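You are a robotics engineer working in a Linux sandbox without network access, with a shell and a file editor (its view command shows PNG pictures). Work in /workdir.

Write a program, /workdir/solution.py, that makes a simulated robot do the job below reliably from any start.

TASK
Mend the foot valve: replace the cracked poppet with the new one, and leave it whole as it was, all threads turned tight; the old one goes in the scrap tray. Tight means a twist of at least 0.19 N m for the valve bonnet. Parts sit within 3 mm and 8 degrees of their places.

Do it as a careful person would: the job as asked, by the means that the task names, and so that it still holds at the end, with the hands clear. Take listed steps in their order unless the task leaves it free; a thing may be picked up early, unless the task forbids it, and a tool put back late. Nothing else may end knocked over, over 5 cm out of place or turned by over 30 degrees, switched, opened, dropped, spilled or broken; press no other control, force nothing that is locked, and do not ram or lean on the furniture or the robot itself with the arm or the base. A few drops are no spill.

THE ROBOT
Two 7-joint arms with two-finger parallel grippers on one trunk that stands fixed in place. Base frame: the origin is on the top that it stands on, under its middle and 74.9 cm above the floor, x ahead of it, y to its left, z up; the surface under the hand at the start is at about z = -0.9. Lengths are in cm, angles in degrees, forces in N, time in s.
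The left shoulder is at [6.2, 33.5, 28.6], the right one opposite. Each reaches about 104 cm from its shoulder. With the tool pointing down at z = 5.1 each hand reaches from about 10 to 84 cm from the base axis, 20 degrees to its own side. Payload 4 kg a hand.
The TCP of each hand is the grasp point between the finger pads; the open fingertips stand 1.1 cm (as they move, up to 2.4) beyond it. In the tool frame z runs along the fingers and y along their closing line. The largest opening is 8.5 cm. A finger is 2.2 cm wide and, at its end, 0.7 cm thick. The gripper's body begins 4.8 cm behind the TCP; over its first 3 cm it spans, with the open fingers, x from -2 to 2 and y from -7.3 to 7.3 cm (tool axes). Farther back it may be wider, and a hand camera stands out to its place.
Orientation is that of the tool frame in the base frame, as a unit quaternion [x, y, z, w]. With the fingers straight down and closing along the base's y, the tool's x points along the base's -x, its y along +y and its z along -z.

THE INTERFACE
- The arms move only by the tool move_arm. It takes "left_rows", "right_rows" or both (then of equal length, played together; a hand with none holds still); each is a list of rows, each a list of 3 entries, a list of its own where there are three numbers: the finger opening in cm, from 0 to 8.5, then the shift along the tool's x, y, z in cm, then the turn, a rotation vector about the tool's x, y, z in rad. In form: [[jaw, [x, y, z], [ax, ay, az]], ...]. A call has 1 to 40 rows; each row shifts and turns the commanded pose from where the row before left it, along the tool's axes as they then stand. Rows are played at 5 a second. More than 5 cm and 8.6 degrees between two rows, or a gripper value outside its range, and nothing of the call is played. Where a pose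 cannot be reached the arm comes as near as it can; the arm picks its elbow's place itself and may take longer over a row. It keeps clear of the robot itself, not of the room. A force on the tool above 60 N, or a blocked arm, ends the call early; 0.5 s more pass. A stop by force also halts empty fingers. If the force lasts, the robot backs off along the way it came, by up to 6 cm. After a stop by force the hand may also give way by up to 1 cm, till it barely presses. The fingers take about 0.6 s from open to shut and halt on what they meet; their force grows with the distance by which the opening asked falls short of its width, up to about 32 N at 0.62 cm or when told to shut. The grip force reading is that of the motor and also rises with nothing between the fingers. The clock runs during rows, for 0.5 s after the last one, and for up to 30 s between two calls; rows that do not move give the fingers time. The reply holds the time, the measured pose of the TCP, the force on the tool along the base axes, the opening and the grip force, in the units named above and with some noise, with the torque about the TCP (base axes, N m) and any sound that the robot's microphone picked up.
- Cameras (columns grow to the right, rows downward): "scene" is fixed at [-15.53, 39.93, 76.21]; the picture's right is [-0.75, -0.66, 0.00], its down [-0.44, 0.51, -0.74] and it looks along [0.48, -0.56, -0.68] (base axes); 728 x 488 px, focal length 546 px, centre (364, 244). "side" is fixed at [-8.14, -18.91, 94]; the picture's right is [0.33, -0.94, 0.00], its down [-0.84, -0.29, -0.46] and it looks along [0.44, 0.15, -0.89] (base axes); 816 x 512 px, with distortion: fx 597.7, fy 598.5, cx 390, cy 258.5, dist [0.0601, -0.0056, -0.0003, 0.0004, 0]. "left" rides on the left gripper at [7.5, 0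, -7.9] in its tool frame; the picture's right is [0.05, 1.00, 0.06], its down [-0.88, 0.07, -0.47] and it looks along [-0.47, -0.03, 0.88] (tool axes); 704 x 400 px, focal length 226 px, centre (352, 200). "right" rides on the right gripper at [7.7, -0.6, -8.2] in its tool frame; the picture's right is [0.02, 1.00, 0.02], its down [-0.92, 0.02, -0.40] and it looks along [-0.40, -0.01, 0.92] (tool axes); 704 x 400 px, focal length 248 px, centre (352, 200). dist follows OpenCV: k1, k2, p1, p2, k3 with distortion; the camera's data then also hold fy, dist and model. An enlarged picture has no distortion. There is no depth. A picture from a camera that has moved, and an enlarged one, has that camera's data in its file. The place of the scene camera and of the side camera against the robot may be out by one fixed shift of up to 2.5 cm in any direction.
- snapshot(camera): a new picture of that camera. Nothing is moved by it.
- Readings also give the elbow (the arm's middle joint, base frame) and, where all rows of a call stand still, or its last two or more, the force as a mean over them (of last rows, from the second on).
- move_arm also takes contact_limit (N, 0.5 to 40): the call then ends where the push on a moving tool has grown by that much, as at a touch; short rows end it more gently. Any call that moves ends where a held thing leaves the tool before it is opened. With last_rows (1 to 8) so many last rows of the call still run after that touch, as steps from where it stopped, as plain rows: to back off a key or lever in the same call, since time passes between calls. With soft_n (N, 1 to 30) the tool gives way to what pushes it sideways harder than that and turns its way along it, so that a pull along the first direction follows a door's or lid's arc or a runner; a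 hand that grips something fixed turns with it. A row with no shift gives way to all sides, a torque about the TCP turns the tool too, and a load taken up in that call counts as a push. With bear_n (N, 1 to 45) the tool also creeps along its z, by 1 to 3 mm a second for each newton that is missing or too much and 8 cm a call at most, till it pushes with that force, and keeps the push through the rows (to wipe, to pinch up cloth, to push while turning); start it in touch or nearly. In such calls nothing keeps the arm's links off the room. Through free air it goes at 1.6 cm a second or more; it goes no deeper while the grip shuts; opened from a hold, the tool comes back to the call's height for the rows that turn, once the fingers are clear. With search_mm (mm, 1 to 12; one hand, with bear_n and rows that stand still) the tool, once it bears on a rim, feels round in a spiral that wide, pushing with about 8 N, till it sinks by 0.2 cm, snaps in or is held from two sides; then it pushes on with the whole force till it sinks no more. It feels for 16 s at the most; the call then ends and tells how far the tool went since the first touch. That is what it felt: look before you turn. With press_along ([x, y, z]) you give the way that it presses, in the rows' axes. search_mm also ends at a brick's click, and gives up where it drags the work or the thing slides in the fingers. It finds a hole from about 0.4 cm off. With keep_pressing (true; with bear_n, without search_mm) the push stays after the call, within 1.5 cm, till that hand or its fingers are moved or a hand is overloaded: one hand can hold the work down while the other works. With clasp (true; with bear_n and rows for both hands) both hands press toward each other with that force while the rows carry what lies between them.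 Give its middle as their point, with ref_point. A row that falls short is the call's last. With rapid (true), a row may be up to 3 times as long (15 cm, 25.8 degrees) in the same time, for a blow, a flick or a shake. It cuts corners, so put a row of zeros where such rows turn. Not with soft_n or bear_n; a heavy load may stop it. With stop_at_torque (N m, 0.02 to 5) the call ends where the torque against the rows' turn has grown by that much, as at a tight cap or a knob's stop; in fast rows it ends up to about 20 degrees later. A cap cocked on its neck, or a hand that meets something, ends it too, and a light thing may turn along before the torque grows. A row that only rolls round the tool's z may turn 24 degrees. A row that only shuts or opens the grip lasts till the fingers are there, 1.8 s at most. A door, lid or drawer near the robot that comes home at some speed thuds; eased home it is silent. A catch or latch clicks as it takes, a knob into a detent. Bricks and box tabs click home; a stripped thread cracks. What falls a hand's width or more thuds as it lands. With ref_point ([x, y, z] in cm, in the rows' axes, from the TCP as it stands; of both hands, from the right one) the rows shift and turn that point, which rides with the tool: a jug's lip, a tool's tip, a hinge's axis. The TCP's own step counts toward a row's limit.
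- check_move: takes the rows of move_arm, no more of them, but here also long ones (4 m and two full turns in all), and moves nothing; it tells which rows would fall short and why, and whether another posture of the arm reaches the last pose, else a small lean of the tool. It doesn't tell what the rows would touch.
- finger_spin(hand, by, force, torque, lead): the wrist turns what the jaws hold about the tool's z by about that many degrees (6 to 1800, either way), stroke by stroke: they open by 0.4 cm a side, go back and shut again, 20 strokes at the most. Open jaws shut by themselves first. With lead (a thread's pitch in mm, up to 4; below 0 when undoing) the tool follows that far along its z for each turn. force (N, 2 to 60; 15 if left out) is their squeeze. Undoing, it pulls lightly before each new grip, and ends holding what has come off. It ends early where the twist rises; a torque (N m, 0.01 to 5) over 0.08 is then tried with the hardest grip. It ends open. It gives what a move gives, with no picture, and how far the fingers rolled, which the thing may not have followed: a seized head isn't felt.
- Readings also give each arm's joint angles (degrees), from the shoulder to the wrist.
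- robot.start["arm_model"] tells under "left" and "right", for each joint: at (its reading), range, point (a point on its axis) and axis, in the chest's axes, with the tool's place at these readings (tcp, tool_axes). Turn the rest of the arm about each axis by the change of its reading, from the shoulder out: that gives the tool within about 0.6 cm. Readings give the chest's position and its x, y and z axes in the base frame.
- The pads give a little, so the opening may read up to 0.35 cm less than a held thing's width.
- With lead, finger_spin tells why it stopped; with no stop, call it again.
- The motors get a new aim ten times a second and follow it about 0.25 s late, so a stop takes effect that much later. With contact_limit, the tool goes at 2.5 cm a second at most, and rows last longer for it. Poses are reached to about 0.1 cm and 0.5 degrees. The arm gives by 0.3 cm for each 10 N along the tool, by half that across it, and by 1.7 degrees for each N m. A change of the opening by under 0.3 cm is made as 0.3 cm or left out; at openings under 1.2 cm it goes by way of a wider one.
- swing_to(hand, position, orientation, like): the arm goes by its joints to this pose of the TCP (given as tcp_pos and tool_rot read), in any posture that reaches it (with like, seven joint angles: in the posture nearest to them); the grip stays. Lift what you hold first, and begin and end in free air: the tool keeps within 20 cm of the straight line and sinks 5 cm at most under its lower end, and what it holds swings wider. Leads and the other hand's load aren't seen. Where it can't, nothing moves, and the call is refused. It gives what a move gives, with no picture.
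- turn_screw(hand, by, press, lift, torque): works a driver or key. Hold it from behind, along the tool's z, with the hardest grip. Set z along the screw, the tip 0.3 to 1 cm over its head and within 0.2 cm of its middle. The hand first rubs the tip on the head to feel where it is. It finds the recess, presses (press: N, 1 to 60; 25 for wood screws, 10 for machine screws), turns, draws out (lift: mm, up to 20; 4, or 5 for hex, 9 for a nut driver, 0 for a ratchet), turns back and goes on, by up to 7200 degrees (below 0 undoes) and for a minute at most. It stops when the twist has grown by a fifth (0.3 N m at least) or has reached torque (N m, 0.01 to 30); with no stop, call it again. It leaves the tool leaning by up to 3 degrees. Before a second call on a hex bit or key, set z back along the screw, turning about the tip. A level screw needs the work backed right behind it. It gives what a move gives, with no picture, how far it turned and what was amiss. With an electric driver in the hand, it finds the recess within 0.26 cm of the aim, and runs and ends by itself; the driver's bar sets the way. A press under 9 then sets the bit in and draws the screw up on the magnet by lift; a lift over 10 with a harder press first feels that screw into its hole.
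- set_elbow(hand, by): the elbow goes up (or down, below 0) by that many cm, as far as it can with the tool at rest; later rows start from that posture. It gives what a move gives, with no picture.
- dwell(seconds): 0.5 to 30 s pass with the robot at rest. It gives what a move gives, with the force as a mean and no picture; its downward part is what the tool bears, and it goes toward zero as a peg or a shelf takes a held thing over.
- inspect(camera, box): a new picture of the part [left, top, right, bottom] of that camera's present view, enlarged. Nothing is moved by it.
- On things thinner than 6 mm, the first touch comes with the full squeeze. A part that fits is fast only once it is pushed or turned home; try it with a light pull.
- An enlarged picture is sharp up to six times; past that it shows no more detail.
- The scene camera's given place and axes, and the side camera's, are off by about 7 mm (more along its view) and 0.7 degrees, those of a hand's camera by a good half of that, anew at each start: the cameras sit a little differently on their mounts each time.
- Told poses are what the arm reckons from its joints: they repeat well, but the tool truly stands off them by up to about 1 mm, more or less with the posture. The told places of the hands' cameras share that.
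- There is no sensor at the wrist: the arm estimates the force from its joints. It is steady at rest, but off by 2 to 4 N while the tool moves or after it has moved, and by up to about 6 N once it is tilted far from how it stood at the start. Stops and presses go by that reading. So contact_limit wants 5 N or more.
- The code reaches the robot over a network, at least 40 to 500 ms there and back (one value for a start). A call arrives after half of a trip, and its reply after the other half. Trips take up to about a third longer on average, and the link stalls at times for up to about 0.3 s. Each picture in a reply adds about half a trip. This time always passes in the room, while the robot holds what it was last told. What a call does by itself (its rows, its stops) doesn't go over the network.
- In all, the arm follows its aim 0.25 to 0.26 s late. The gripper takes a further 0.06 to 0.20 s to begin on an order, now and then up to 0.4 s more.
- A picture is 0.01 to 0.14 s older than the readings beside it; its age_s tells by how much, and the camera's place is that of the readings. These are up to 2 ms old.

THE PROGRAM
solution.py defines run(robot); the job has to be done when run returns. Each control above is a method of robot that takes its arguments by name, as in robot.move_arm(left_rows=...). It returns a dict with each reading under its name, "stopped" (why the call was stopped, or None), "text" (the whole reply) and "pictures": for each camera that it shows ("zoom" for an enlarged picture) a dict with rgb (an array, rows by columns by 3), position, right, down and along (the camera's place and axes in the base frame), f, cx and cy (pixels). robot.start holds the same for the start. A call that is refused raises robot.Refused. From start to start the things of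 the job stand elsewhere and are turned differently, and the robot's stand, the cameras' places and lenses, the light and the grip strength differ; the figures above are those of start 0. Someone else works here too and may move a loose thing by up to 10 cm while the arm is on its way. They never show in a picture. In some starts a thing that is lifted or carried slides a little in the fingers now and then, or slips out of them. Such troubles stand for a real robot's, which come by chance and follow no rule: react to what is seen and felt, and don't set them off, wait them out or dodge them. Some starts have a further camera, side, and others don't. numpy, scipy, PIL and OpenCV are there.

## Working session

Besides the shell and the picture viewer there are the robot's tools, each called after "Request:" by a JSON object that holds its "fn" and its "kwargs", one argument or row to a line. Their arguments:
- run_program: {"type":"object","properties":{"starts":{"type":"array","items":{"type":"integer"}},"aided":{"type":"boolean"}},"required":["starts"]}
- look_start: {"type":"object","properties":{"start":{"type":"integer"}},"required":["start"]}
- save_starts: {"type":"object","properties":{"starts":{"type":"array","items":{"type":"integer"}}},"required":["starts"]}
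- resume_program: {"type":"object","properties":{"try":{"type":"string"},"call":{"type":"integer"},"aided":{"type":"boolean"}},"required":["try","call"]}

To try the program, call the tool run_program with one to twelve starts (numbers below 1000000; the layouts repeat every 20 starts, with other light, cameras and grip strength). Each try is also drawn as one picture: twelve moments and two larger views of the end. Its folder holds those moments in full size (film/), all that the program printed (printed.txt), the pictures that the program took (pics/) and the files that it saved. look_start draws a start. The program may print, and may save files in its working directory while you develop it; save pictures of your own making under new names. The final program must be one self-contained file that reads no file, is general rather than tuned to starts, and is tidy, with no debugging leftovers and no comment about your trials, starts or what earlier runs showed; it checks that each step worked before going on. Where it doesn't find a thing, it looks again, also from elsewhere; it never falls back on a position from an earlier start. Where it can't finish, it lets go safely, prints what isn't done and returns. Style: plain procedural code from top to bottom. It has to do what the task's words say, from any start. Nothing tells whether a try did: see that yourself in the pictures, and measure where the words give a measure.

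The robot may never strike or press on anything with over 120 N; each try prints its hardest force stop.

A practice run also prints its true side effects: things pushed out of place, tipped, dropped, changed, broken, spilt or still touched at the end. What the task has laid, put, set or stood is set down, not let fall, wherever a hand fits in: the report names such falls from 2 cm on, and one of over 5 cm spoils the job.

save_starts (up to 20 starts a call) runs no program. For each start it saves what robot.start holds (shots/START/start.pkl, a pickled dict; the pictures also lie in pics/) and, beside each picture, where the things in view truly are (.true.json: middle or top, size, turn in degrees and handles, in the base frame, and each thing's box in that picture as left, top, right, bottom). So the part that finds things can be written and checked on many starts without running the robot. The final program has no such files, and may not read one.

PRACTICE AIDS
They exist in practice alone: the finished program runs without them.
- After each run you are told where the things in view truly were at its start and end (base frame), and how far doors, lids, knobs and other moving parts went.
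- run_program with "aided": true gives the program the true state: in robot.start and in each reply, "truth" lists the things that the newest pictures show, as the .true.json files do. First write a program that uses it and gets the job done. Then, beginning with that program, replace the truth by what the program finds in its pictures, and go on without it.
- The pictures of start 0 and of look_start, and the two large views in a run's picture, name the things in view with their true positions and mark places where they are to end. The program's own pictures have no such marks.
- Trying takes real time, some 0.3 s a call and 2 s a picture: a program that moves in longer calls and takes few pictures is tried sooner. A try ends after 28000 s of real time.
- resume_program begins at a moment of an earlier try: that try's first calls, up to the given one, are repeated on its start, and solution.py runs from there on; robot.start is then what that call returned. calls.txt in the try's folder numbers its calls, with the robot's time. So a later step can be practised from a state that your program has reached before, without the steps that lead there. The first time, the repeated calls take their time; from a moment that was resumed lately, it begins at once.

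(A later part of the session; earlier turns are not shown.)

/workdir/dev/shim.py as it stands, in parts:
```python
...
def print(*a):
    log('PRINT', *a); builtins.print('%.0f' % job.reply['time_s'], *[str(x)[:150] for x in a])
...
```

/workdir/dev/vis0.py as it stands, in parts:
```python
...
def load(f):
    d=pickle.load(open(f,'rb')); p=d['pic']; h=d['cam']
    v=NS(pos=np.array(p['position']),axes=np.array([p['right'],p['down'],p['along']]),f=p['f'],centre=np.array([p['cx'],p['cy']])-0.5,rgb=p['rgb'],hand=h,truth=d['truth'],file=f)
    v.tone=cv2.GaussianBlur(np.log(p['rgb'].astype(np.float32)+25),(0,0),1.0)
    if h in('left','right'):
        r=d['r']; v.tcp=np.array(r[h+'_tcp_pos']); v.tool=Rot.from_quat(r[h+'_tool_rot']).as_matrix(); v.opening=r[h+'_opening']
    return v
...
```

```bash
cd /workdir && cp dev/main.py dev/main_016.py && for f in dev/build.sh dev/shim.py dev/faults.py dev/off.py dev/ed.py dev/sum.sh dev/seg.sh dev/hunts.py dev/cases.py /tmp/t6.py; do echo "### $f"; cat $f; done; ls runs | tail -30; df -h . | tail -1
```

```text
### dev/build.sh
#!/bin/bash
# build.sh [extra files]: dev build with logging
cd /workdir && cat dev/main.py dev/shim.py "$@" > solution.py && python -c "import solution" && rm -rf __pycache__ && echo built
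### dev/shim.py

# ======== DEV SHIM ========
import builtins, pickle, time, functools, traceback
np.set_printoptions(precision=2, suppress=True, linewidth=200)
DEV = dict(n=0, depth=0, truth=[], tag='', rgb=None)
def log(*a):
    with open('log.txt', 'a') as f: builtins.print('%6.1f' % job.reply['time_s'], ' ' * DEV['depth'], *a, file=f)
def print(*a):
    log('PRINT', *a); builtins.print('%.0f' % job.reply['time_s'], *[str(x)[:150] for x in a])
def short(x):
    if isinstance(x, Record):
        d = vars(x)
        if 'outline' in d: return x.name
        if 'tone' in d: return 'view'
        if 'slant' in d: return f'hold({x.hand} h{x.heading:.0f} l{x.hand_lean:.0f} s{x.slant:.0f} tcp{x.tcp} foot{x.foot})'
        return '{' + ' '.join(f'{k}={short(v)}' for k, v in d.items()) + '}'
    if isinstance(x, np.ndarray):
        if x.shape == (3, 3): return 'h%.0f/l%.0f' % (heading_of(x), -np.degrees(np.arcsin(np.clip(x[2, 0], -1, 1))))
        return str(x) if x.size < 8 else 'array'
    if isinstance(x, (list, tuple)): return '[' + ', '.join(short(v) for v in x[:4]) + ']'
    if isinstance(x, (float, np.floating)): return '%.2f' % x
    return getattr(x, '__name__', str(x))
def traced(name, enter=False, extra=None):
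    f = globals()[name]
    @functools.wraps(f)
    def g(*a, **k):
        if enter: log('>', name, *map(short, a)); DEV['depth'] += 1; tag, DEV['tag'] = DEV['tag'], name
        t = time.process_time()
        try: r = f(*a, **k)
        finally:
            if enter: DEV['depth'] -= 1; DEV['tag'] = tag
        if r is not None or not enter: log('=', name, *([] if enter else map(short, a)), '->', short(r), 'cpu %.1f' % (time.process_time() - t), extra(r, *a) if extra else '')
        return r
    globals()[name] = g
TN = {'bonnet': 'valve bonnet', 'spring': 'valve spring', 'spacer': 'spring spacer'}
def terr(part, place):
    for x in DEV['truth']:
        if x['name'] == TN.get(part.name, part.name) and 'centre' in x:
            return 'TRUTH %s tilt %s' % (x['centre'], x.get('tilt')) + (' ERR %s' % (middle(part, place) - x['centre']) if place else '')
    return ''
for _n in 'pick_up put_down hunt unscrew tighten touch_bench close_views check_camera check_scrap lower back_off hands_clear'.split(): traced(_n, True)
traced('map_bench', True, lambda r, *a: f'valve {job.valve} {short(BONNET.place)} tray {BENCH[job.tray].mean(0) if r else None}')
traced('measure_valve', True, lambda r: f'valve {job.valve} size {job.size:.3f} ' + terr(BONNET, BONNET.place))
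traced('best_hold', extra=lambda h, *a: 'strain %.1f' % strain_holding(h, h.tcp, h.turn))
traced('locate', extra=lambda r, h, p, *a: terr(p, r)); traced('best_fit', extra=lambda r, v, p, *a: terr(p, r)); traced('mount_error'); traced('is_it')
_refine = refine
def refine(views, part, place, *a):
    r = _refine(views, part, place, *a)
    if len(a) < 2 and a != (0,): log('refine', part.name, len(views), short(r), 'moved', r.foot - place.foot)
    return r
_look = look
def look(hand, point=None, half=None):
    v = _look(hand, point, half); DEV['n'] += 1
    d = {k: x for k, x in vars(v).items() if k not in ('tone', 'fields')}
    d.update(png=cv2.imencode('.png', DEV['rgb'])[1], truth=DEV['truth'], cam=hand, state=dict(size=job.size, bench=job.bench, valve=job.valve.copy()))
    name = 'w%03d_%s.pkl' % (DEV['n'], DEV['tag']); pickle.dump(d, open(name, 'wb')); log('look', name, short(point))
    return v
class Proxy:
    def __init__(s, robot): s.robot = robot; s.start = robot.start; s.Refused = robot.Refused
    def __getattr__(s, name):
        def call(**k):
            try: r = getattr(s.robot, name)(**k)
            except s.Refused as e: log('REFUSED', name, str(e)[:300]); raise
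            h = k.get('hand') or ('left' if 'left_rows' in k else 'right')
            text = [l for l in r['text'].split('\n') if not l.startswith(('left_', 'right_', 'chest', 'time_s'))]
            if name in ('snapshot', 'inspect'):
                DEV['truth'] = r.get('truth') or []; DEV['rgb'] = r['pictures'][k['camera'] if name == 'snapshot' else 'zoom']['rgb']
            elif name == 'check_move':
                if 'every row' not in r['text']: log('CHECK', r['text'][:330].replace('\n', ' '))
            else:
                R = Rot.from_quat(r[h + '_tool_rot']).as_matrix() @ FLIP
                log('.', name[:4], h[0], len(k.get(h + '_rows', [])), k.get('contact_limit', ''), r[h + '_tcp_pos'], short(R), 'F', r[h + '_contact_force'], 'Mz', r[h + '_moment'][2], 'o', r[h + '_opening'], 'j', [int(x) for x in r[h + '_joint angles']], 'ez', int(r[h + '_elbow'][2]), *[t.replace("the force on the tool changed by as much as was asked; the commanded pose now lies on the row's line, as far along as the tool got", 'TOUCH') for t in text])
            return r
        return call
_run = run
def run(robot):
    try: (globals().get('scenario') or _run)(Proxy(robot))
    except Exception: builtins.print(traceback.format_exc()[-900:])
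    pickle.dump({k: v for k, v in vars(job).items() if k in ('size', 'bench', 'valve', 'clutter', 'fixed', 'tray', 'heights')}, open('job.pkl', 'wb'))
### dev/faults.py

# ======== DEV: drop parts on purpose ========
FAULT = dict(done={}, left=None, hold=None)
_play = play
def play(hand, rows, **limits):
    hold = job.hold
    if hold and hold.hand == hand and DEV['tag'] != 'lower':
        if FAULT['hold'] is not hold:
            key = (hold.part.name, FAULT['goal'])
            FAULT.update(hold=hold, left=None if key in FAULT['done'] or FAULT['rng'].random() > FAULT_RATE.get(hold.part.name, 0.7) else int(FAULT['rng'].integers(6, 32)))
            FAULT['done'][key] = True
        k = FAULT['left']
        if k is not None:
            if k < len(rows):
                FAULT['left'] = None
                rows = rows[:k] + [[float(hold.width + 1.0), r[1], r[2]] for r in rows[k:k + 3]]
                _play(hand, rows, **limits)
                job.hold = None; set_jaws(hand, hold.width + 1); set_jaws(hand, 0); job.hold = hold
                raise Mishap(f'DROP {hold.part.name} at {pose(hand)[0].round()}')
            FAULT['left'] -= len(rows)
    return _play(hand, rows, **limits)
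FAULT_RATE = {}
def scenario(robot):
    FAULT['rng'] = np.random.default_rng(int(robot.start['pictures']['left']['f'] * 1000))
    take_stock(robot); keep_at(ready_arms); survey()
    try:
        for part, FAULT['goal'] in [(p, 'bench') for p in (BONNET, GUIDE, SPRING, SPACER)] + [(OLD, 'tray')] + [(p, 'valve') for p in (NEW, SPACER, SPRING, GUIDE, BONNET)]:
            keep_at(bring, part, FAULT['goal'])
        keep_at(check_scrap)
        print('OK')
    except Stuck as e:
        print('STUCK', part.name, FAULT['goal'], e)
### dev/off.py
import sys,os,glob,pickle,time
sys.path.insert(0,'/workdir/dev')
from mont import mont
import calall
exec(open('/workdir/dev/main.py').read())
for _p in PARTS: _p.pieces=edge_pieces(_p); _p.place=None
job.shoulder={'left':np.array([6,33,28.58]),'right':np.array([6,-33,28.58])}
def mk(rgb,**k):
    return Record(rgb=rgb,tone=cv2.GaussianBlur(np.log(rgb.astype(np.float32)+25),(0,0),0.8),fields={},**k)
def raw(f):
    v=calall.load(f)
    return mk(v.rgb,pos=v.pos,axes=v.axes,f=v.f,centre=v.centre,tcp=v.tcp,turn=v.tool@FLIP,opening=v.opening,truth=v.truth,file=f,cam=v.hand)
CAL2=pickle.load(open('dev/cal2.pkl','rb')) if os.path.exists('dev/cal2.pkl') else {}
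def cal2(d,h):
    if (d,h) not in CAL2:
        CAL2[d,h]=mount_error([raw(f'{d}/v{i:03d}_pads.pkl') for i in dict(left=(2,3),right=(6,7))[h]]); pickle.dump(CAL2,open('dev/cal2.pkl','wb'))
    return CAL2[d,h]
def old(f):
    v=raw(f); v.pos=v.pos+cal2(os.path.dirname(f),v.cam)[0]@v.axes; return v
def new(f):
    d=pickle.load(open(f,'rb')); rgb=cv2.imdecode(d.pop('png'),1); return mk(rgb,file=f,**d)
NAMES={'bonnet':'valve bonnet','stem guide':'stem guide','spring':'valve spring','spacer':'spring spacer','new poppet':'new poppet','cracked poppet':'cracked poppet'}
def tr(v,name):
    for x in v.truth:
        if x['name']==NAMES.get(name,name) and 'centre' in x: return x
_T={}
def setup(d):
    if d not in _T:
        T={}
        for f in sorted(glob.glob(d+'/v0*_over.pkl')+glob.glob(d+'/v0*_neck.pkl')):
            for x in pickle.load(open(f,'rb'))['truth']:
                if 'centre' in x: T[x['name']]=x
        _T[d]=T
    T=_T[d]; b=T['valve bonnet']; z0=T['leaflet']['foot_top_z'][0]
    job.size=(b['foot_top_z'][1]-z0+b['size'][2])/(14.36+9.7); job.bench=z0; job.valve=np.r_[b['centre'][:2],z0]
    return T
def draw(v,part,pl,scale=1,col=(0,255,0),im=None):
    if im is None: im=cv2.resize(v.rgb,None,fx=scale,fy=scale,interpolation=cv2.INTER_CUBIC)
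    P=part_edges(v,part,pl,160)[0]
    for u in (project(v,P)+.5)*scale-.5:
        cv2.circle(im,(int(u[0]*16),int(u[1]*16)),16,col,-1,cv2.LINE_AA,4)
    return im
def mapimg(h,top=12):
    return cv2.resize(cv2.applyColorMap(np.clip(h/top*255,0,255).astype(np.uint8)[::-1,::-1].copy(),cv2.COLORMAP_TURBO)[...,::-1],None,fx=2,fy=2,interpolation=cv2.INTER_NEAREST)
RUNS=[d for d in sorted(glob.glob('runs/00[89]_*')+glob.glob('runs/012_*')) if not d.endswith('start10')]
np.set_printoptions(precision=2,suppress=True,linewidth=200)
def loadjob(d):
    q=Rot.from_matrix(frame(0)@FLIP).as_quat()
    vars(job).update(pickle.load(open(d+'/job.pkl','rb')))
    vars(job).update(reply={h+k:v for h in SIDES for k,v in (('_tcp_pos',[30,0,30]),('_tool_rot',q))},hold=None,heights=None,stance=dict.fromkeys(SIDES,'working'),failed={h:[] for h in SIDES})
def plan(p,g,n=5):
    for i in range(n):
        if where(p)==g and lean_of(p.place.axis)<1: break
        h=best_hold(p,g); s=strain_holding(h,h.tcp,h.turn); p.place=None; measure_room(); put=best_put(h,*targets(p,h.hand,g)); p.place=put.place
        job.stance={h.hand:'working',other(h.hand):'parked'}; job.reply[h.hand+'_tool_rot']=Rot.from_matrix(put.turn@FLIP).as_quat()
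        print(f"  {p.name}:{h.hand} h{h.heading:.0f} l{h.hand_lean} s{h.slant:.0f} tcp{h.tcp} ({s:.1f}) > h{heading_of(put.turn):.0f} ({put.cost:.1f}) {put.place.foot} {put.place.axis}")
### dev/ed.py
# usage: exec this, then rep(a,b) ..., save()
src=open('/workdir/dev/main.py').read()
def rep(a,b):
    global src
    assert src.count(a)==1,(a,src.count(a))
    src=src.replace(a,b)
def func(name,text):
    "replace a whole top-level function"
    global src
    i=src.index('\ndef '+name+'(')+1; j=src.find('\n\n\n',i); j=len(src)-1 if j<0 else j
    src=src[:i]+text.strip('\n')+src[j:] if text.strip() else src[:i]+src[j+3:]
def save(): open('/workdir/dev/main.py','w').write(src)
### dev/sum.sh
#!/bin/bash
# condensed log
grep -E "best_hold|> lower|locate|PRINT|> hunt|best_fit \[view, view\]|measure_valve ->|CHECK|REFUSED|refine bonnet 2|mount_error" $1/log.txt | sed -E 's/\{foot=[^}]*\} (1.20 )?->/->/; s/axis=\[ ?-?0\. +-?0\. +1\.\]//g; s/cpu [0-9.]+//; s/ foot\[[^]]*\]//; s/> lower hold\([^)]*\)/put/; s/place=.*//; s/ +/ /g' | cut -c1-${2:-190}
### dev/seg.sh
#!/bin/bash
# seg.sh run pattern nth nlines [before]
n=$(grep -n -- "$2" $1/log.txt | sed -n "${3:-1}p" | cut -d: -f1)
sed -n "$((n-${5:-0})),$((n+${4:-20}))p" $1/log.txt | sed -E 's/ (left|right) joints allow.*\]//; s/ Mz [-0-9.]+//; s/ j \[[^]]*\] ez [0-9]+//; s/cpu [0-9.]+//; s/stopped in row ([0-9]+) \([a-z]+ hand\):/@\1/; s/ +/ /g' | cut -c1-${6:-210}
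### dev/hunts.py
import sys,re
# condensed account of the hunts: only fits near the truth, accepted ones, and close views
for d in sys.argv[1:]:
    print('==',d); last=''; n=0
    L=open(d+'/log.txt').read().split('\n')
    for i,l in enumerate(L):
        l=re.sub(r' +',' ',re.sub(r'cpu [0-9.]+','',l))
        m=re.search(r'look (w\d+)',l)
        if m: last=m.group(1); n+=1
        if '> hunt' in l or 'PRINT' in l: print(l[:120],f'[{last}]')
        if '= best_fit' in l:
            e=re.search(r'ERR \[([^]]*)\]',l); near=e and sum(float(x)**2 for x in e.group(1).split())<9
            ok='True' in L[i+1]
            if near or ok or 'view, view' in l: print('    ',l.split()[0],last,'2v' if 'view, view' in l else '1v',ok,re.search(r'score=\S+',l).group(0),l.split('->')[1])
### dev/cases.py
import re,glob,numpy as np
def vec(s): return np.array([float(x) for x in s.replace(',',' ').split()])
def cases(pattern='runs/01[3-9]_*'):
    out=[]
    for d in sorted(glob.glob(pattern)):
        looks=[]; L=open(d+'/log.txt').read().split('\n'); lastref=None; hunting=None
        for i,l in enumerate(L):
            m=re.search(r'look (w\S+) (.*)',l)
            if '> hunt' in l: hunting=l.split('> hunt ')[1].strip()
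            if m:
                looks.append(d+'/'+m.group(1))
                if 'hunt' in m.group(1) and 'best_fit' not in L[i+1]: out.append(dict(kind='tile',part=hunting,files=looks[-1:],tile=vec(m.group(2).strip('[] ')),t=float(l.split()[0]),run=d))
            if ' refine ' in l: lastref=l
            m=re.search(r'= (locate \w+|best_fit \[view\]|best_fit \[view, view\]) ([a-z ]+) \{',l)
            if m:
                kind={'l':'locate'}.get(m.group(1)[0]) or ('2v' if ',' in m.group(1) else '1v')
                P=re.findall(r'foot=\[([^]]*)\] axis=\[([^]]*)\](?: score=([-0-9.]+))?',l+(lastref if '-> None' in l else ''))
                t=re.search(r'TRUTH \[([^]]*)\] tilt (\w+)',l); e=re.search(r'ERR \[([^]]*)\]',l)
                out.append(dict(kind=kind,part=m.group(2),files=looks[-2 if kind=='2v' else -1:],guess=(vec(P[0][0]),vec(P[0][1])),foot=vec(P[1][0]),axis=vec(P[1][1]),score=float(P[1][2]),
                    truth=t and vec(t.group(1)),tilt=t and t.group(2),err=np.linalg.norm(vec(e.group(1))) if e else None,none='-> None' in l,t=float(l.split()[0]),run=d))
    return out
### /tmp/t6.py
exec(open('/workdir/dev/off.py').read())
from cases import cases
C=cases(); BY={p.name:p for p in PARTS}
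ef0=edge_field
def make(pre,thr,blur):
  def ef(view, shrink):
    if shrink not in view.fields:
        s1=min(1,shrink*pre)
        tone = cv2.resize(view.tone, None, fx=s1, fy=s1, interpolation=cv2.INTER_AREA)
        gx, gy = cv2.Sobel(tone, -1, 1, 0) / 8, cv2.Sobel(tone, -1, 0, 1) / 8
        tensor = np.dstack([(gx * gx - gy * gy).sum(2), 2 * (gx * gy).sum(2), (gx * gx + gy * gy).sum(2)])
        tensor = cv2.resize(tensor, None, fx=shrink/s1, fy=shrink/s1, interpolation=cv2.INTER_AREA)
        tensor = cv2.GaussianBlur(tensor, (0, 0), blur)
        view.fields[shrink] = tensor[..., :2] / np.sqrt((tensor[..., 2:] + 1e-9) * (tensor[..., 2:] + thr ** 2))
    return view.fields[shrink]
  return ef
seen=set()
for c in C:
    if c['kind']!='tile' or c['part'] not in sys.argv[1:]: continue
    v=new(c['files'][0]); part=BY[c['part']]; t=tr(v,part.name)
    if not t: continue
    T=np.array(t['centre']); tile=c['tile']
    if abs(T-tile)[0]>9 or abs(T-tile)[1]>15: continue
    key=(c['run'],tuple(T.round()),tuple(v.tcp.round()))
    if key in seen: continue
    seen.add(key)
    loadjob(c['run']); out=[]
    spots = [floor_under(spot) for spot in tile + lattice([-6, 0, 6], [-12, -6, 0, 6, 12], [0]).reshape(-1, 3)]
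    guesses = [resting(part, spot, axis) for spot in spots for axis in resting_axes(part)]
    for edge_field in (ef0,make(9,0.1,0.7)):
        v.fields={}
        G=search([v],part,guesses,3,0.25); taken=[]; rank=None; ts=0; fs=0
        for g in G:
            m=middle(part,g)
            if all(norm(m-p)>2 for p in taken):
                if norm((m-T)[:2])<2: 
                    if rank is None: rank=len(taken); ts=g.score
                elif not fs: fs=g.score; fm=m
                taken.append(m)
        out.append(f'rank {rank} true {ts:.2f} false {fs:.2f}')
    print(c['files'][0][9:-9],part.name,T,t['tilt'],' | '.join(out),flush=True)
014_start10
014_start12
014_start13
014_start14
014_start16
014_start2
014_start5
014_start9
015_start101
015_start103
015_start104
015_start107
015_start108
015_start110
015_start111
015_start114
015_start115
015_start117
015_start118
015_start119
016_start200
016_start201
016_start202
016_start203
016_start204
016_start205
016_start206
016_start207
016_start208
016_start209
/dev/vda        252G  6.4G   75G   8% /
```

```bash
cd /workdir && cat dev/elb.py; python dev/elb.py runs/01[456]_* | cut -c1-220
```

```text
import sys,re,numpy as np
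for d in sys.argv[1:]:
    E=[];lean=0
    for l in open(d+'/log.txt'):
        m=re.search(r'\. move .*j \[([^]]*)\] ez (\d+)',l)
        if m: j=[int(x) for x in m.group(1).split(',')]; E.append((int(m.group(2)),abs(j[2])))
        lean+='leant on' in l
    E=np.array(E); print(d[5:],'ez min',E[:,0].min(),'j3 max',E[:,1].max(),'med',int(np.median(E[:,1])),'LEANT %d'%lean if lean else '',end=' | ')
014_start10 ez min 48 j3 max 154 med 137  | 014_start12 ez min 45 j3 max 63 med 40  | 014_start13 ez min 49 j3 max 56 med 23  | 014_start14 ez min 51 j3 max 58 med 17  | 014_start16 ez min 46 j3 max 56 med 5  | 014_start
```

```bash
cd /workdir && python dev/elb.py runs/01[456]_* | tr '|' '\n'; grep -n "leant on" runs/016_start205/log.txt | head -3 | cut -c1-400
```

```text
014_start10 ez min 48 j3 max 154 med 137  
 014_start12 ez min 45 j3 max 63 med 40  
 014_start13 ez min 49 j3 max 56 med 23  
 014_start14 ez min 51 j3 max 58 med 17  
 014_start16 ez min 46 j3 max 56 med 5  
 014_start2 ez min 31 j3 max 74 med 22  
 014_start5 ez min 48 j3 max 57 med 23  
 014_start9 ez min 51 j3 max 51 med 13  
 015_start101 ez min 48 j3 max 85 med 46  
 015_start103 ez min 50 j3 max 59 med 22  
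 015_start104 ez min 58 j3 max 101 med 22  
 015_start107 ez min 46 j3 max 81 med 50  
 015_start108 ez min 48 j3 max 92 med 25  
 015_start110 ez min 42 j3 max 74 med 37  
 015_start111 ez min 47 j3 max 61 med 30  
 015_start114 ez min 51 j3 max 53 med 17  
 015_start115 ez min 46 j3 max 56 med 30  
 015_start117 ez min 48 j3 max 62 med 21  
 015_start118 ez min 51 j3 max 87 med 31  
 015_start119 ez min 48 j3 max 62 med 39  
 016_start200 ez min 51 j3 max 58 med 20  
 016_start201 ez min 38 j3 max 158 med 43  
 016_start202 ez min 62 j3 max 55 med 13  
 016_start203 ez min 48 j3 max 118 med 37  
 016_start204 ez min 43 j3 max 128 med 40  
 016_start205 ez min 22 j3 max 161 med 50 LEANT 8 
 016_start206 ez min 44 j3 max 146 med 27  
 016_start207 ez min 44 j3 max 155 med 116  
 016_start208 ez min 48 j3 max 154 med 30  
 016_start209 ez min 38 j3 max 174 med 26  
 980:1089.4   . move r 18 9 [35.01, 15.1, 5.88] h105/l-60 F [-0.3, -1.9, -0.5] Mz -0.1 o 3.48 j [-10, 98, -82, 109, 91, 26, 11] ez 22 right joints allow a turn about the tool's z of: [340.0, -160.0] the right upper arm leant on something, up to 18 N
984:1093.6   . move r 1  [34.96, 15.11, 5.93] h104/l-60 F [-0.3, -1.7, -1.0] Mz -0.31 o 3.48 j [-10, 98, -82, 109, 90, 26, 11] ez 22 right joints allow a turn about the tool's z of: [340.0, -160.0] the right upper arm leant on something, up to 22 N
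985:1094.8   . move r 1  [35.14, 15.04, 5.88] h105/l-60 F [-1.7, -1.9, -0.6] Mz -0.34 o 3.48 j [-10, 98, -82, 108, 89, 26, 12] ez 22 right joints allow a turn about the tool's z of: [340.0, -160.0] the right upper arm leant on something, up to 23 N
```

```bash
cd /workdir && grep -n "finds no way" runs/016_start209/log.txt | head -3; n=$(grep -n "finds no way" runs/016_start209/log.txt | head -1 | cut -d: -f1); sed -n "$((n-42)),$((n+14))p" runs/016_start209/log.txt | sed -E 's/ (left|right) joints allow.*\]//; s/ Mz [-0-9.]+//; s/cpu [0-9.]+//; s/ +/ /g' | cut -c1-260
```

```text
483: 623.3  PRINT Trying again: the right hand finds no way
709:1030.1  PRINT Trying again: the left hand finds no way
751:1072.2  PRINT Trying again: the left hand finds no way
 623.3 = best_fit [view] spacer {foot=[ 2.71 -40.55 1.66] axis=[ 0.67 -0.74 0. ] score=0.55} -> {foot=[ 1.81 -42.51 1.54] axis=[ 0.64 -0.76 0. ] score=0.58} TRUTH [15.2, -26.4, 9.8] tilt 23 ERR [-13.1 -16.45 -8.26]
 623.3 = is_it view spacer {foot=[ 1.81 -42.51 1.54] axis=[ 0.64 -0.76 0. ] score=0.58} -> False 
 623.3 look w089_hunt.pkl [ 2.26 -21.38 0.86]
 623.3 = best_fit [view] spacer {foot=[ 2.12 -20.96 0.86] axis=[ 0.31 -0.95 0. ] score=0.49} -> {foot=[ 2.03 -20.91 0.78] axis=[ 0.29 -0.95 -0.05] score=0.44} TRUTH [15.2, -26.4, 9.8] tilt 23 ERR [-13.04 5.06 -9.05]
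 623.3 = is_it view spacer {foot=[ 2.03 -20.91 0.78] axis=[ 0.29 -0.95 -0.05] score=0.44} -> False 
 623.3 look w090_hunt.pkl [ 33.26 -26.38 -0.51]
 623.3 look w091_hunt.pkl [ 35.76 -18.63 0.86]
 623.3 = best_fit [view] spacer {foot=[ 35.31 -18.63 0.86] axis=[1. 0. 0.] score=0.64} -> {foot=[ 36.11 -16.48 0.72] axis=[1. 0.08 0.04] score=0.62} 
 623.3 = is_it view spacer {foot=[ 36.11 -16.48 0.72] axis=[1. 0.08 0.04] score=0.62} -> False 
 623.3 look w092_hunt.pkl [ 40.51 -32.63 0.86]
 623.3 = best_fit [view] spacer {foot=[ 40.1 -32.81 0.86] axis=[0.91 0.41 0. ] score=0.63} -> {foot=[ 39.8 -32. 1.14] axis=[ 0.92 0.39 -0.01] score=0.65} 
 623.3 = is_it view spacer {foot=[ 39.8 -32. 1.14] axis=[ 0.92 0.39 -0.01] score=0.65} -> False 
 623.3 look w093_hunt.pkl [ 39.01 -38.13 0.86]
 623.3 = best_fit [view] spacer {foot=[ 38.6 -38.31 0.86] axis=[0.91 0.41 0. ] score=0.63} -> {foot=[ 38.58 -38.2 0.99] axis=[ 0.93 0.36 -0.07] score=0.67} 
 623.3 = is_it view spacer {foot=[ 38.58 -38.2 0.99] axis=[ 0.93 0.36 -0.07] score=0.67} -> True 
 623.3 > close_views spacer {foot=[ 38.58 -38.2 0.99] axis=[ 0.93 0.36 -0.07] score=0.67}
 623.3 = close_views -> [] 
 623.3 look w094_hunt.pkl [15.26 3.62 -0.51]
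 623.3 look w095_hunt.pkl [ 18.26 -11.13 1.26]
 623.3 = best_fit [view] spacer {foot=[ 18.21 -11.57 1.26] axis=[0.1 0.99 0. ] score=0.59} -> {foot=[ 18.16 -11.59 1.23] axis=[0.07 1. 0.05] score=0.59} 
 623.3 = is_it view spacer {foot=[ 18.16 -11.59 1.23] axis=[0.07 1. 0.05] score=0.59} -> False 
 623.3 look w096_hunt.pkl [ 23.51 -11.38 1.26]
 623.3 = best_fit [view] spacer {foot=[ 23.56 -10.94 1.26] axis=[-0.1 -0.99 0. ] score=0.56} -> {foot=[ 23.58 -11.71 1.18] axis=[0.04 0.99 0.12] score=0.33} 
 623.3 = is_it view spacer {foot=[ 23.58 -11.71 1.18] axis=[0.04 0.99 0.12] score=0.33} -> False 
 623.3 look w097_hunt.pkl [15.76 -9.88 1.26]
 623.3 = best_fit [view] spacer {foot=[15.31 -9.88 1.26] axis=[1. 0. 0.] score=0.53} -> {foot=[ 17.4 -11.55 1.29] axis=[0.07 1. 0.05] score=0.56} 
 623.3 = is_it view spacer {foot=[ 17.4 -11.55 1.29] axis=[0.07 1. 0.05] score=0.56} -> False 
 623.3 look w098_hunt.pkl [-2.74 3.62 -0.51]
 623.3 look w099_hunt.pkl [-4.99 -2.13 1.66]
 623.3 = best_fit [view] spacer {foot=[-4.85 -1.71 1.66] axis=[-0.31 -0.95 0. ] score=0.63} -> {foot=[-5.43 -1.06 1.35] axis=[-0.27 -0.96 -0.07] score=0.52} 
 623.3 = is_it view spacer {foot=[-5.43 -1.06 1.35] axis=[-0.27 -0.96 -0.07] score=0.52} -> False 
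 623.3 look w100_hunt.pkl [4.01 4.37 1.66]
 623.3 = best_fit [view] spacer {foot=[4.23 4.76 1.66] axis=[-0.5 -0.87 0. ] score=0.58} -> {foot=[3.86 3.92 1.64] axis=[0.52 0.86 0.01] score=0.54} 
 623.3 = is_it view spacer {foot=[3.86 3.92 1.64] axis=[0.52 0.86 0.01] score=0.54} -> False 
 623.3 look w101_hunt.pkl [-9.24 5.87 0.86]
 623.3 = best_fit [view] spacer {foot=[-9.46 5.48 0.86] axis=[0.5 0.87 0. ] score=0.54} -> {foot=[-9.74 5.75 0.63] axis=[0.35 0.93 0.11] score=0.68} 
 623.3 = is_it view spacer {foot=[-9.74 5.75 0.63] axis=[0.35 0.93 0.11] score=0.68} -> True 
 623.3 > close_views spacer {foot=[-9.74 5.75 0.63] axis=[0.35 0.93 0.11] score=0.68}
 623.3 CHECK right hand would fall short: row 4, 5, 6, 7 (row 4: the arm would meet the robot's body; short by 13.0 cm and 33.0 degrees; no clear posture reaches the last pose from here; it does with the tool turned by [-4.0, 14.0, 0.0] degrees about the base 
 623.3 CHECK right hand would fall short: row 5, 6, 7, 8 (row 5: the arm would meet the robot's body; short by 4.6 cm and 11.0 degrees; no clear posture reaches the last pose from here; it does with the tool turned by [-4.0, 14.0, 0.0] degrees about the base a
 623.3 CHECK right hand would fall short: row 6, 7, 8 (row 6: the arm would meet the robot's body; short by 7.3 cm and 18.0 degrees; no clear posture reaches the last pose from here; it does with the tool turned by [-4.0, 14.0, 0.0] degrees about the base axes
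 623.3 CHECK right hand would fall short: row 6, 7, 8 (row 6: the arm would meet the robot's body; short by 8.8 cm and 22.0 degrees; no clear posture reaches the last pose from here; it does with the tool turned by [-4.0, 14.0, 0.0] degrees about the base axes
 623.3 PRINT Trying again: the right hand finds no way
 623.3 > back_off
 623.3 . move r 8 [38.03, -30.04, 42.06] h0/l-0 F [0.9, -1.4, 0.4] o 5.99 j [4, 1, 0, 84, 0, 94, -4] ez 70
 644.3 . swin r 0 [37.98, -29.98, 41.97] h0/l-0 F [1.1, 0.3, 1.2] o 5.99 j [4, 1, 0, 84, 0, 94, -4] ez 70
 645.4 > hunt spacer
 645.4 > close_views spacer {foot=[ 15.35 -26.32 5.11] axis=[0. 0. 1.]}
 645.4 . move r 13 [16.26, -26.07, 14.43] h15/l30 F [-0.2, -1.4, 0.7] o 5.99 j [15, 17, -10, 133, -2, 58, -9] ez 68
 649.1 . move r 8 9 [16.26, -26.04, 10.63] h15/l30 F [0.5, -1.7, 2.2] o 5.99 j [15, 24, -9, 136, -1, 49, -8] ez 66
 651.4 look w102_close_views.pkl [ 15.35 -26.32 5.56]
 651.4 . move r 11 [15.65, -25.4, 14.34] h75/l30 F [0.3, -2.1, 0.5] o 5.99 j [37, 18, -26, 135, 15, 59, -1] ez 68
 655.0 . move r 8 9 [15.6, -25.46, 10.64] h75/l30 F [-0.4, -2.2, 2.8] o 5.99 j [39, 25, -24, 138, 20, 50, -6] ez 66
 657.4 look w103_close_views.pkl [ 15.35 -26.32 5.56]
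 657.4 = close_views -> [view, view] 
 657.4 = best_fit [view, view] spacer {foot=[ 15.35 -26.32 5.11] axis=[0. 0. 1.]} -> {foot=[ 16.18 -24.8 7.2 ] axis=[-0.93 0.36 0.01] score=0.42} 
 657.4 = is_it view spacer {foot=[ 16.18 -24.8 7.2 ] axis=[-0.93 0.36 0.01] score=0.42} -> False 
```

```bash
cd /workdir && sed -n "680,760p" runs/016_start209/log.txt | grep -v -E "best_fit|is_it|look w" | sed -E 's/ (left|right) joints allow.*\]//; s/ Mz [-0-9.]+//; s/cpu [0-9.]+//; s/ +/ /g' | cut -c1-330 | head -40; tail -22 runs/016_start209/log.txt | cut -c1-330
```

```text
 981.1 . move l 1 [22.43, -28.62, 2.71] h-134/l-30 F [-0.2, -1.7, 0.7] o 3.89 j [33, 76, -66, 77, 50, 46, 41] ez 39
 982.9 . move l 24 20 [22.21, -28.44, 13.89] h-135/l-30 F [0.9, -0.7, -0.6] o 3.89 j [32, 67, -72, 74, 44, 56, 41] ez 45
 988.5 > hunt spacer
 988.5 . move l 26 [29.89, 47.91, 40.04] h0/l0 F [0.7, -3.2, -0.8] o 3.89 j [-98, 36, -118, 92, 32, 104, -16] ez 62
 995.0 . swin r 0 [37.99, -29.93, 41.99] h0/l-0 F [-0.2, -1.5, 0.8] o 8.51 j [9, 0, 4, 85, 0, 94, -5] ez 70
 998.6 . move r 4 [36.96, -27.03, 36.03] h-0/l0 F [1.4, -2.1, 0.9] o 8.51 j [11, 0, 1, 96, 0, 83, -10] ez 70
1000.5 > close_views spacer {foot=[ 21.21 -29.93 -1.12] axis=[0.03 0. 1. ] score=0.89}
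1000.5 . move r 9 [29.97, -48.08, 40.0] h0/l-0 F [1.2, -1.6, 1.0] o 8.51 j [-5, -5, 23, 94, 2, 90, 29] ez 70
1006.2 . swin r 0 [0.32, -60.46, 35.54] h-57/l-0 F [1.6, -1.6, 0.4] o 8.51 j [1, -33, 61, 103, 29, 94, 1] ez 63
1009.2 . move l 26 [21.58, -29.96, 14.47] h-45/l-0 F [0.9, -1.7, -1.3] o 5.99 j [-93, -57, -142, 48, -31, 80, -14] ez 50
1015.7 . move l 20 9 [21.16, -29.88, 4.68] h-45/l0 F [1.2, -2.0, 0.0] o 5.99 j [-92, -64, -144, 54, -34, 70, -12] ez 46
1020.4 . move l 16 [22.0, -29.3, 14.47] h-135/l-30 F [1.1, -1.6, 0.6] o 5.99 j [-115, -47, -171, 73, -42, 59, 98] ez 57
1025.0 . move l 21 9 [21.92, -29.06, 4.45] h-135/l-30 F [2.3, -1.3, 2.5] o 5.96 j [-104, -58, -150, 77, -66, 61, 115] ez 50
1030.1 = close_views -> [view, view] 
1030.1 > pick_up cracked poppet tray
1030.1 = best_hold cracked poppet tray -> hold(left h0 l0 s0 tcp[ 15.33 -26.27 9.47] foot[ 0. 0. -6.51]) strain 1.9
1030.1 CHECK left hand would fall short: row 8, 9 (row 8: the arm would meet the other arm; short by 8.0 cm and 0.0 degrees; another posture of the arm reaches the last pose)
1030.1 CHECK left hand would fall short: row 9, 10 (row 9: the arm would meet the other arm; short by 7.9 cm and 0.0 degrees; another posture of the arm reaches the last pose)
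1030.1 CHECK left hand would fall short: row 6, 7, 10, 11 (row 6: joint 4, 6 at its end (1 is at the shoulder); short by 1.7 cm and 23.0 degrees; another posture of the arm reaches the last pose)
1030.1 CHECK left hand would fall short: row 8, 9 (row 8: the arm would meet the robot's body; short by 2.1 cm and 0.0 degrees; another posture of the arm reaches the last pose)
1030.1 CHECK left hand would fall short: row 7, 8 (row 7: the arm would meet the other arm; short by 7.9 cm and 0.0 degrees; another posture of the arm reaches the last pose)
1030.1 PRINT Trying again: the left hand finds no way
1030.1 > back_off
1030.1 . move l 20 20 [21.8, -29.09, 14.4] h-135/l-30 F [0.4, -1.7, -0.5] o 2.55 j [-103, -50, -147, 73, -59, 69, 107] ez 55
1039.1 . move l 22 [37.89, 29.86, 42.25] h0/l-0 F [1.2, -3.6, -0.7] o 2.55 j [-104, -12, -89, 82, -12, 96, 13] ez 69
1044.6 . swin l 0 [37.99, 29.99, 42.05] h0/l-0 F [0.4, -2.0, -0.5] o 2.55 j [4, 1, 0, 84, 0, 94, -5] ez 70
1050.4 > pick_up cracked poppet tray
1050.4 = best_hold cracked poppet tray -> hold(left h45 l0 s0 tcp[ 15.33 -26.27 9.47] foot[ 0. 0. -6.51]) strain 3.4
1050.4 CHECK left hand would fall short: row 6, 7, 8 (row 6: the arm would meet the other arm; short by 0.5 cm and 0.0 degrees; no clear posture reaches the last pose from here; it does with the tool turned by [11.0, 11.0, 0.0] degrees about the base axes)
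1050.4 CHECK left hand would fall short: row 7, 8 (row 7: the arm would meet the other arm; short by 8.6 cm and 0.0 degrees; no clear posture reaches the last pose from here; it does with the tool turned by [11.0, 11.0, 0.0] degrees about the base axes)
1050.4 CHECK left hand would fall short: row 6, 7, 8 (row 6: the arm would meet the other arm; short by 0.5 cm and 0.0 degrees; no clear posture reaches the last pose from here; it does with the tool turned by [11.0, 11.0, 0.0] degrees about the base axes)
1050.4 CHECK left hand would fall short: row 6, 7, 8 (row 6: the arm would meet the other arm; short by 0.4 cm and 0.0 degrees; no clear posture reaches the last pose from here; it does with the tool turned by [11.0, 11.0, 0.0] degrees about the base axes)
1050.4 CHECK left hand would fall short: row 7, 8, 9 (row 7: the arm would meet the other arm; short by 0.5 cm and 1.0 degrees; no clear posture reaches the last pose from here; it does with the tool turned by [11.0, 11.0, 0.0] degrees about the base axes)
1050.4 CHECK left hand would fall short: row 8, 9 (row 8: the arm would meet the other arm; short by 8.6 cm and 0.0 degrees; no clear posture reaches the last pose from here; it does with the tool turned by [11.0, 11.0, 0.0] degrees about the base axes)
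1050.4 CHECK left hand would fall short: row 8, 9 (row 8: the arm would meet the other arm; short by 8.8 cm and 0.0 degrees; no clear posture reaches the last pose from here; it does with the tool turned by [11.0, 11.0, 0.0] degrees about the base axes)
1050.4 CHECK left hand would fall short: row 7, 8, 9 (row 7: the arm would meet the other arm; short by 0.5 cm and 1.0 degrees; no clear posture reaches the last pose from here; it does with the tool turned by [11.0, 11.0, 0.0] degrees about the base axes)
1050.4 CHECK left hand would fall short: row 7, 8, 9 (row 7: the arm would meet the other arm; short by 0.5 cm and 1.0 degrees; no clear posture reaches the last pose from here; it does with the tool turned by [11.0, 11.0, 0.0] degrees about the base axes)
1050.4 . move l 22 [15.19, -26.13, 14.76] h45/l-0 F [1.1, -2.4, -0.9] o 2.55 j [73, 47, -15, 64, 12, 68, -133] ez 56
1059.0 . move l 3 9 [15.43, -26.27, 13.35] h45/l1 F [1.1, -2.4, -0.2] o 2.55 j [72, 49, -16, 65, 13, 67, -134] ez 56
1060.3 refine cracked poppet 1 {foot=[ 15.19 -26.34 2.91] axis=[0. 0. 1.] score=0.74} moved [-0.04 -0.07 -0.05]
1107.5   CHECK left hand would fall short: row 1, 2 (row 1: the arm would meet the other arm; short by 11.4 cm and 0.0 degrees; another posture of the arm reaches the last pose)
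1107.5   CHECK left hand would fall short: row 1 (row 1: the arm would meet the other arm; short by 6.8 cm and 0.0 degrees; another posture of the arm reaches the last pose)
1107.5   CHECK left hand would fall short: row 1 (row 1: the arm would meet the other arm; short by 4.8 cm and 0.0 degrees; another posture of the arm reaches the last pose)
1107.5   CHECK left hand would fall short: row 1 (row 1: the arm would meet the other arm; short by 2.8 cm and 0.0 degrees; another posture of the arm reaches the last pose)
1107.5   CHECK left hand would fall short: row 1 (row 1: the arm would meet the other arm; short by 2.8 cm and 0.0 degrees; another posture of the arm reaches the last pose)
1107.5  PRINT Trying again: the left hand finds no way
1107.5  > back_off
1107.5   . move l 6 20 [15.12, -26.35, 11.63] h45/l-0 F [0.6, -1.8, -1.4] Mz -0.28 o 6.05 j [73, 50, -15, 66, 13, 64, -135] ez 55 left hand out of reach, approached as far as the arm can: row 1 (row 1: the arm would meet the other arm; short by 0.5 cm and 0.0 degrees) left joints allow a turn about the tool's z of: [20.0, -40.0]
1111.5   CHECK left hand would fall short: row 1 (row 1: the arm would meet the other arm; short by 14.8 cm and 0.0 degrees; another posture of the arm reaches the last pose)
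1111.5   CHECK left hand would fall short: row 1 (row 1: the arm would meet the other arm; short by 9.8 cm and 0.0 degrees; another posture of the arm reaches the last pose)
1111.5   CHECK left hand would fall short: row 1, 2 (row 1: the arm would meet the other arm; short by 11.4 cm and 0.0 degrees; another posture of the arm reaches the last pose)
1111.5   CHECK left hand would fall short: row 1 (row 1: the arm would meet the other arm; short by 14.8 cm and 0.0 degrees; another posture of the arm reaches the last pose)
1111.5   CHECK left hand would fall short: row 1 (row 1: the arm would meet the other arm; short by 9.8 cm and 0.0 degrees; another posture of the arm reaches the last pose)
1111.5   CHECK left hand would fall short: row 1 (row 1: the arm would meet the other arm; short by 6.8 cm and 0.0 degrees; another posture of the arm reaches the last pose)
1111.5   CHECK left hand would fall short: row 1 (row 1: the arm would meet the other arm; short by 4.8 cm and 0.0 degrees; another posture of the arm reaches the last pose)
1111.5   CHECK left hand would fall short: row 1, 2 (row 1: the arm would meet the other arm; short by 11.4 cm and 0.0 degrees; another posture of the arm reaches the last pose)
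1111.5   CHECK left hand would fall short: row 1 (row 1: the arm would meet the other arm; short by 6.8 cm and 0.0 degrees; another posture of the arm reaches the last pose)
1111.5   CHECK left hand would fall short: row 1 (row 1: the arm would meet the other arm; short by 4.8 cm and 0.0 degrees; another posture of the arm reaches the last pose)
1111.5   CHECK left hand would fall short: row 1 (row 1: the arm would meet the other arm; short by 2.8 cm and 0.0 degrees; another posture of the arm reaches the last pose)
1111.5   CHECK left hand would fall short: row 1 (row 1: the arm would meet the other arm; short by 2.8 cm and 0.0 degrees; another posture of the arm reaches the last pose)
1111.5  PRINT Trying again: the left hand finds no way
1111.5  PRINT STUCK cracked poppet tray too many tries have failed
```

```bash
cd /workdir && cat dev/moved.py; python dev/moved.py runs/01[456]_* | cut -c1-250; ls runs/016_start205 | grep -v "^w" ; cat /tmp/t7.py; python - <<'E'
import json
print(json.dumps(json.load(open('/workdir/shots/5/pics/000_scene.true.json')))[:1800])
E
```

```text
import sys,glob,pickle,numpy as np
for d in sys.argv[1:]:
    last={}
    for f in sorted(glob.glob(d+'/w*.pkl')):
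        for x in pickle.load(open(f,'rb'))['truth']:
            if 'centre' in x and not any(k in x['name'] for k in ('new pop','cracked','spring','guide','bonnet')):
                c=np.array(x['centre']); n=x['name']
                if n in last and abs(c-last[n][0]).max()>0.15: print(d[5:],n,last[n][0],'->',c,last[n][1],f.split('/')[-1][:4])
                last[n]=(c,f.split('/')[-1][:4])
016_start205 float arm carton [ 52.  -49.4   8.2] -> [ 52.2 -49.5   8.2] w243 w256
016_start207 leaflet [53.9 11.2 12.5] -> [55.2 11.7 12.5] w217 w218
016_start208 float arm carton [ 56.1 -53.5   5.6] -> [ 56.3 -53.6   5.6] w283 w284
calls.txt
film
film.png
job.pkl
log.txt
pics
printed.txt
solution.py
exec(open('/workdir/dev/off.py').read())
ims=[]
for d in sorted(glob.glob('runs/01[56]_*'))[:20]:
    loadjob(d); T={}
    for f in sorted(glob.glob(d+'/w*map_bench.pkl')+glob.glob(d+'/w00*.pkl')):
        for x in pickle.load(open(f,'rb'))['truth']:
            if 'centre' in x: T[x['name']]=x
    im=mapimg(np.maximum(job.clutter,job.fixed),20).copy()
    for n,x in T.items():
        if 'carton' in n or 'block' in n:
            c=np.array(x['centre']); s=np.array(x['size'])/2; k=[k for k in x if 'turn' in k][0]
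            P=np.array([c+frame(x[k])@(s*[a,b,0]) for a,b in((1,1),(1,-1),(-1,-1),(-1,1))])
            uv=np.column_stack([(60-P[:,1])*4,(66-P[:,0])*4]).astype(np.int32); cv2.polylines(im,[uv],True,(255,255,255),1)
    cv2.putText(im,d[5:],(5,300),0,0.5,(255,255,255)); ims.append(cv2.resize(im,None,fx=0.8,fy=0.8,interpolation=cv2.INTER_AREA))
cv2.imwrite('/tmp/maps.png',np.vstack([np.hstack(ims[i:i+4]) for i in range(0,20,4)])[...,::-1])
{"time_s": 0.0, "things": [{"name": "new poppet", "centre": [39.5, -25.0, 3.0], "size": [3.5, 3.5, 7.1], "yaw": 159.0, "tilt": 0, "foot_top_z": [-0.5, 6.5], "box": [545, 342, 569, 377]}, {"name": "stem guide", "centre": [27.2, -8.4, 9.3], "size": [4.2, 4.2, 1.4], "yaw": -96.0, "tilt": 0, "foot_top_z": [8.6, 9.9]}, {"name": "valve bonnet", "centre": [27.2, -8.4, 9.3], "size": [5.8, 5.8, 10.0], "yaw": -96.0, "tilt": 0, "foot_top_z": [4.3, 14.3], "box": [404, 311, 446, 378]}, {"name": "cracked poppet", "centre": [27.2, -8.4, 6.5], "size": [3.5, 3.5, 7.1], "yaw": -96.0, "tilt": 0, "foot_top_z": [3.0, 10.0]}, {"name": "scrap tray", "top": [20.4, 14.9, -0.2], "size": [15.2, 10.0], "yaw": -77.0}, {"name": "float arm carton", "centre": [52.0, -49.4, 8.2], "size": [17.5, 22.0, 12.9], "yaw": 41.0, "tilt": 90, "foot_top_z": [-0.5, 17.0], "box": [660, 258, 728, 380]}, {"name": "poppet block", "centre": [37.3, -18.6, 0.5], "size": [6.9, 6.9, 2.2], "yaw": -63.0, "tilt": 0, "foot_top_z": [-0.5, 1.6], "box": [487, 337, 537, 385]}, {"name": "leaflet", "centre": [59.7, -6.4, 12.2], "size": [40.4, 18.5, 25.5], "yaw": -109.0, "tilt": 0, "foot_top_z": [-0.5, 25.0], "box": [389, 75, 653, 343]}]}
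```

View /workdir/start0/pics/000_scene.png

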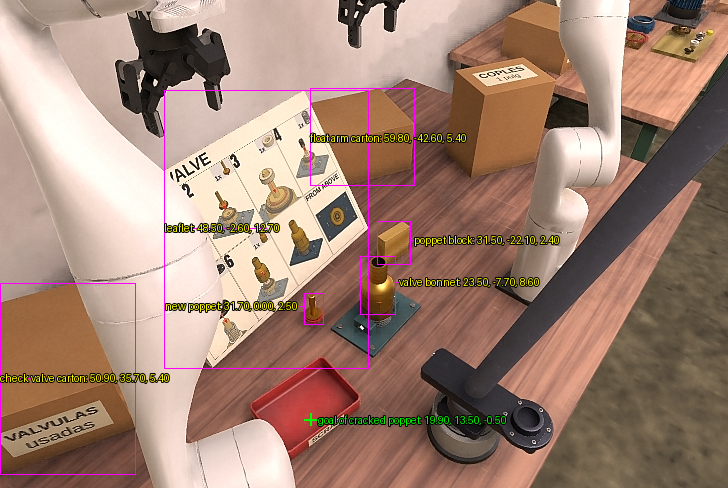

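```bash
cd /workdir && sed -i "s/k=\[k for k in x if 'turn' in k\]\[0\]/k='yaw'/; s/if 'carton' in n or 'block' in n:/if 'carton' in n or 'block' in n or 'leaf' in n:/" /tmp/t7.py && cp /tmp/t7.py dev/cover.py && cp /tmp/t6.py dev/ranks.py && python /tmp/t7.py
```

```text
(no output)
```

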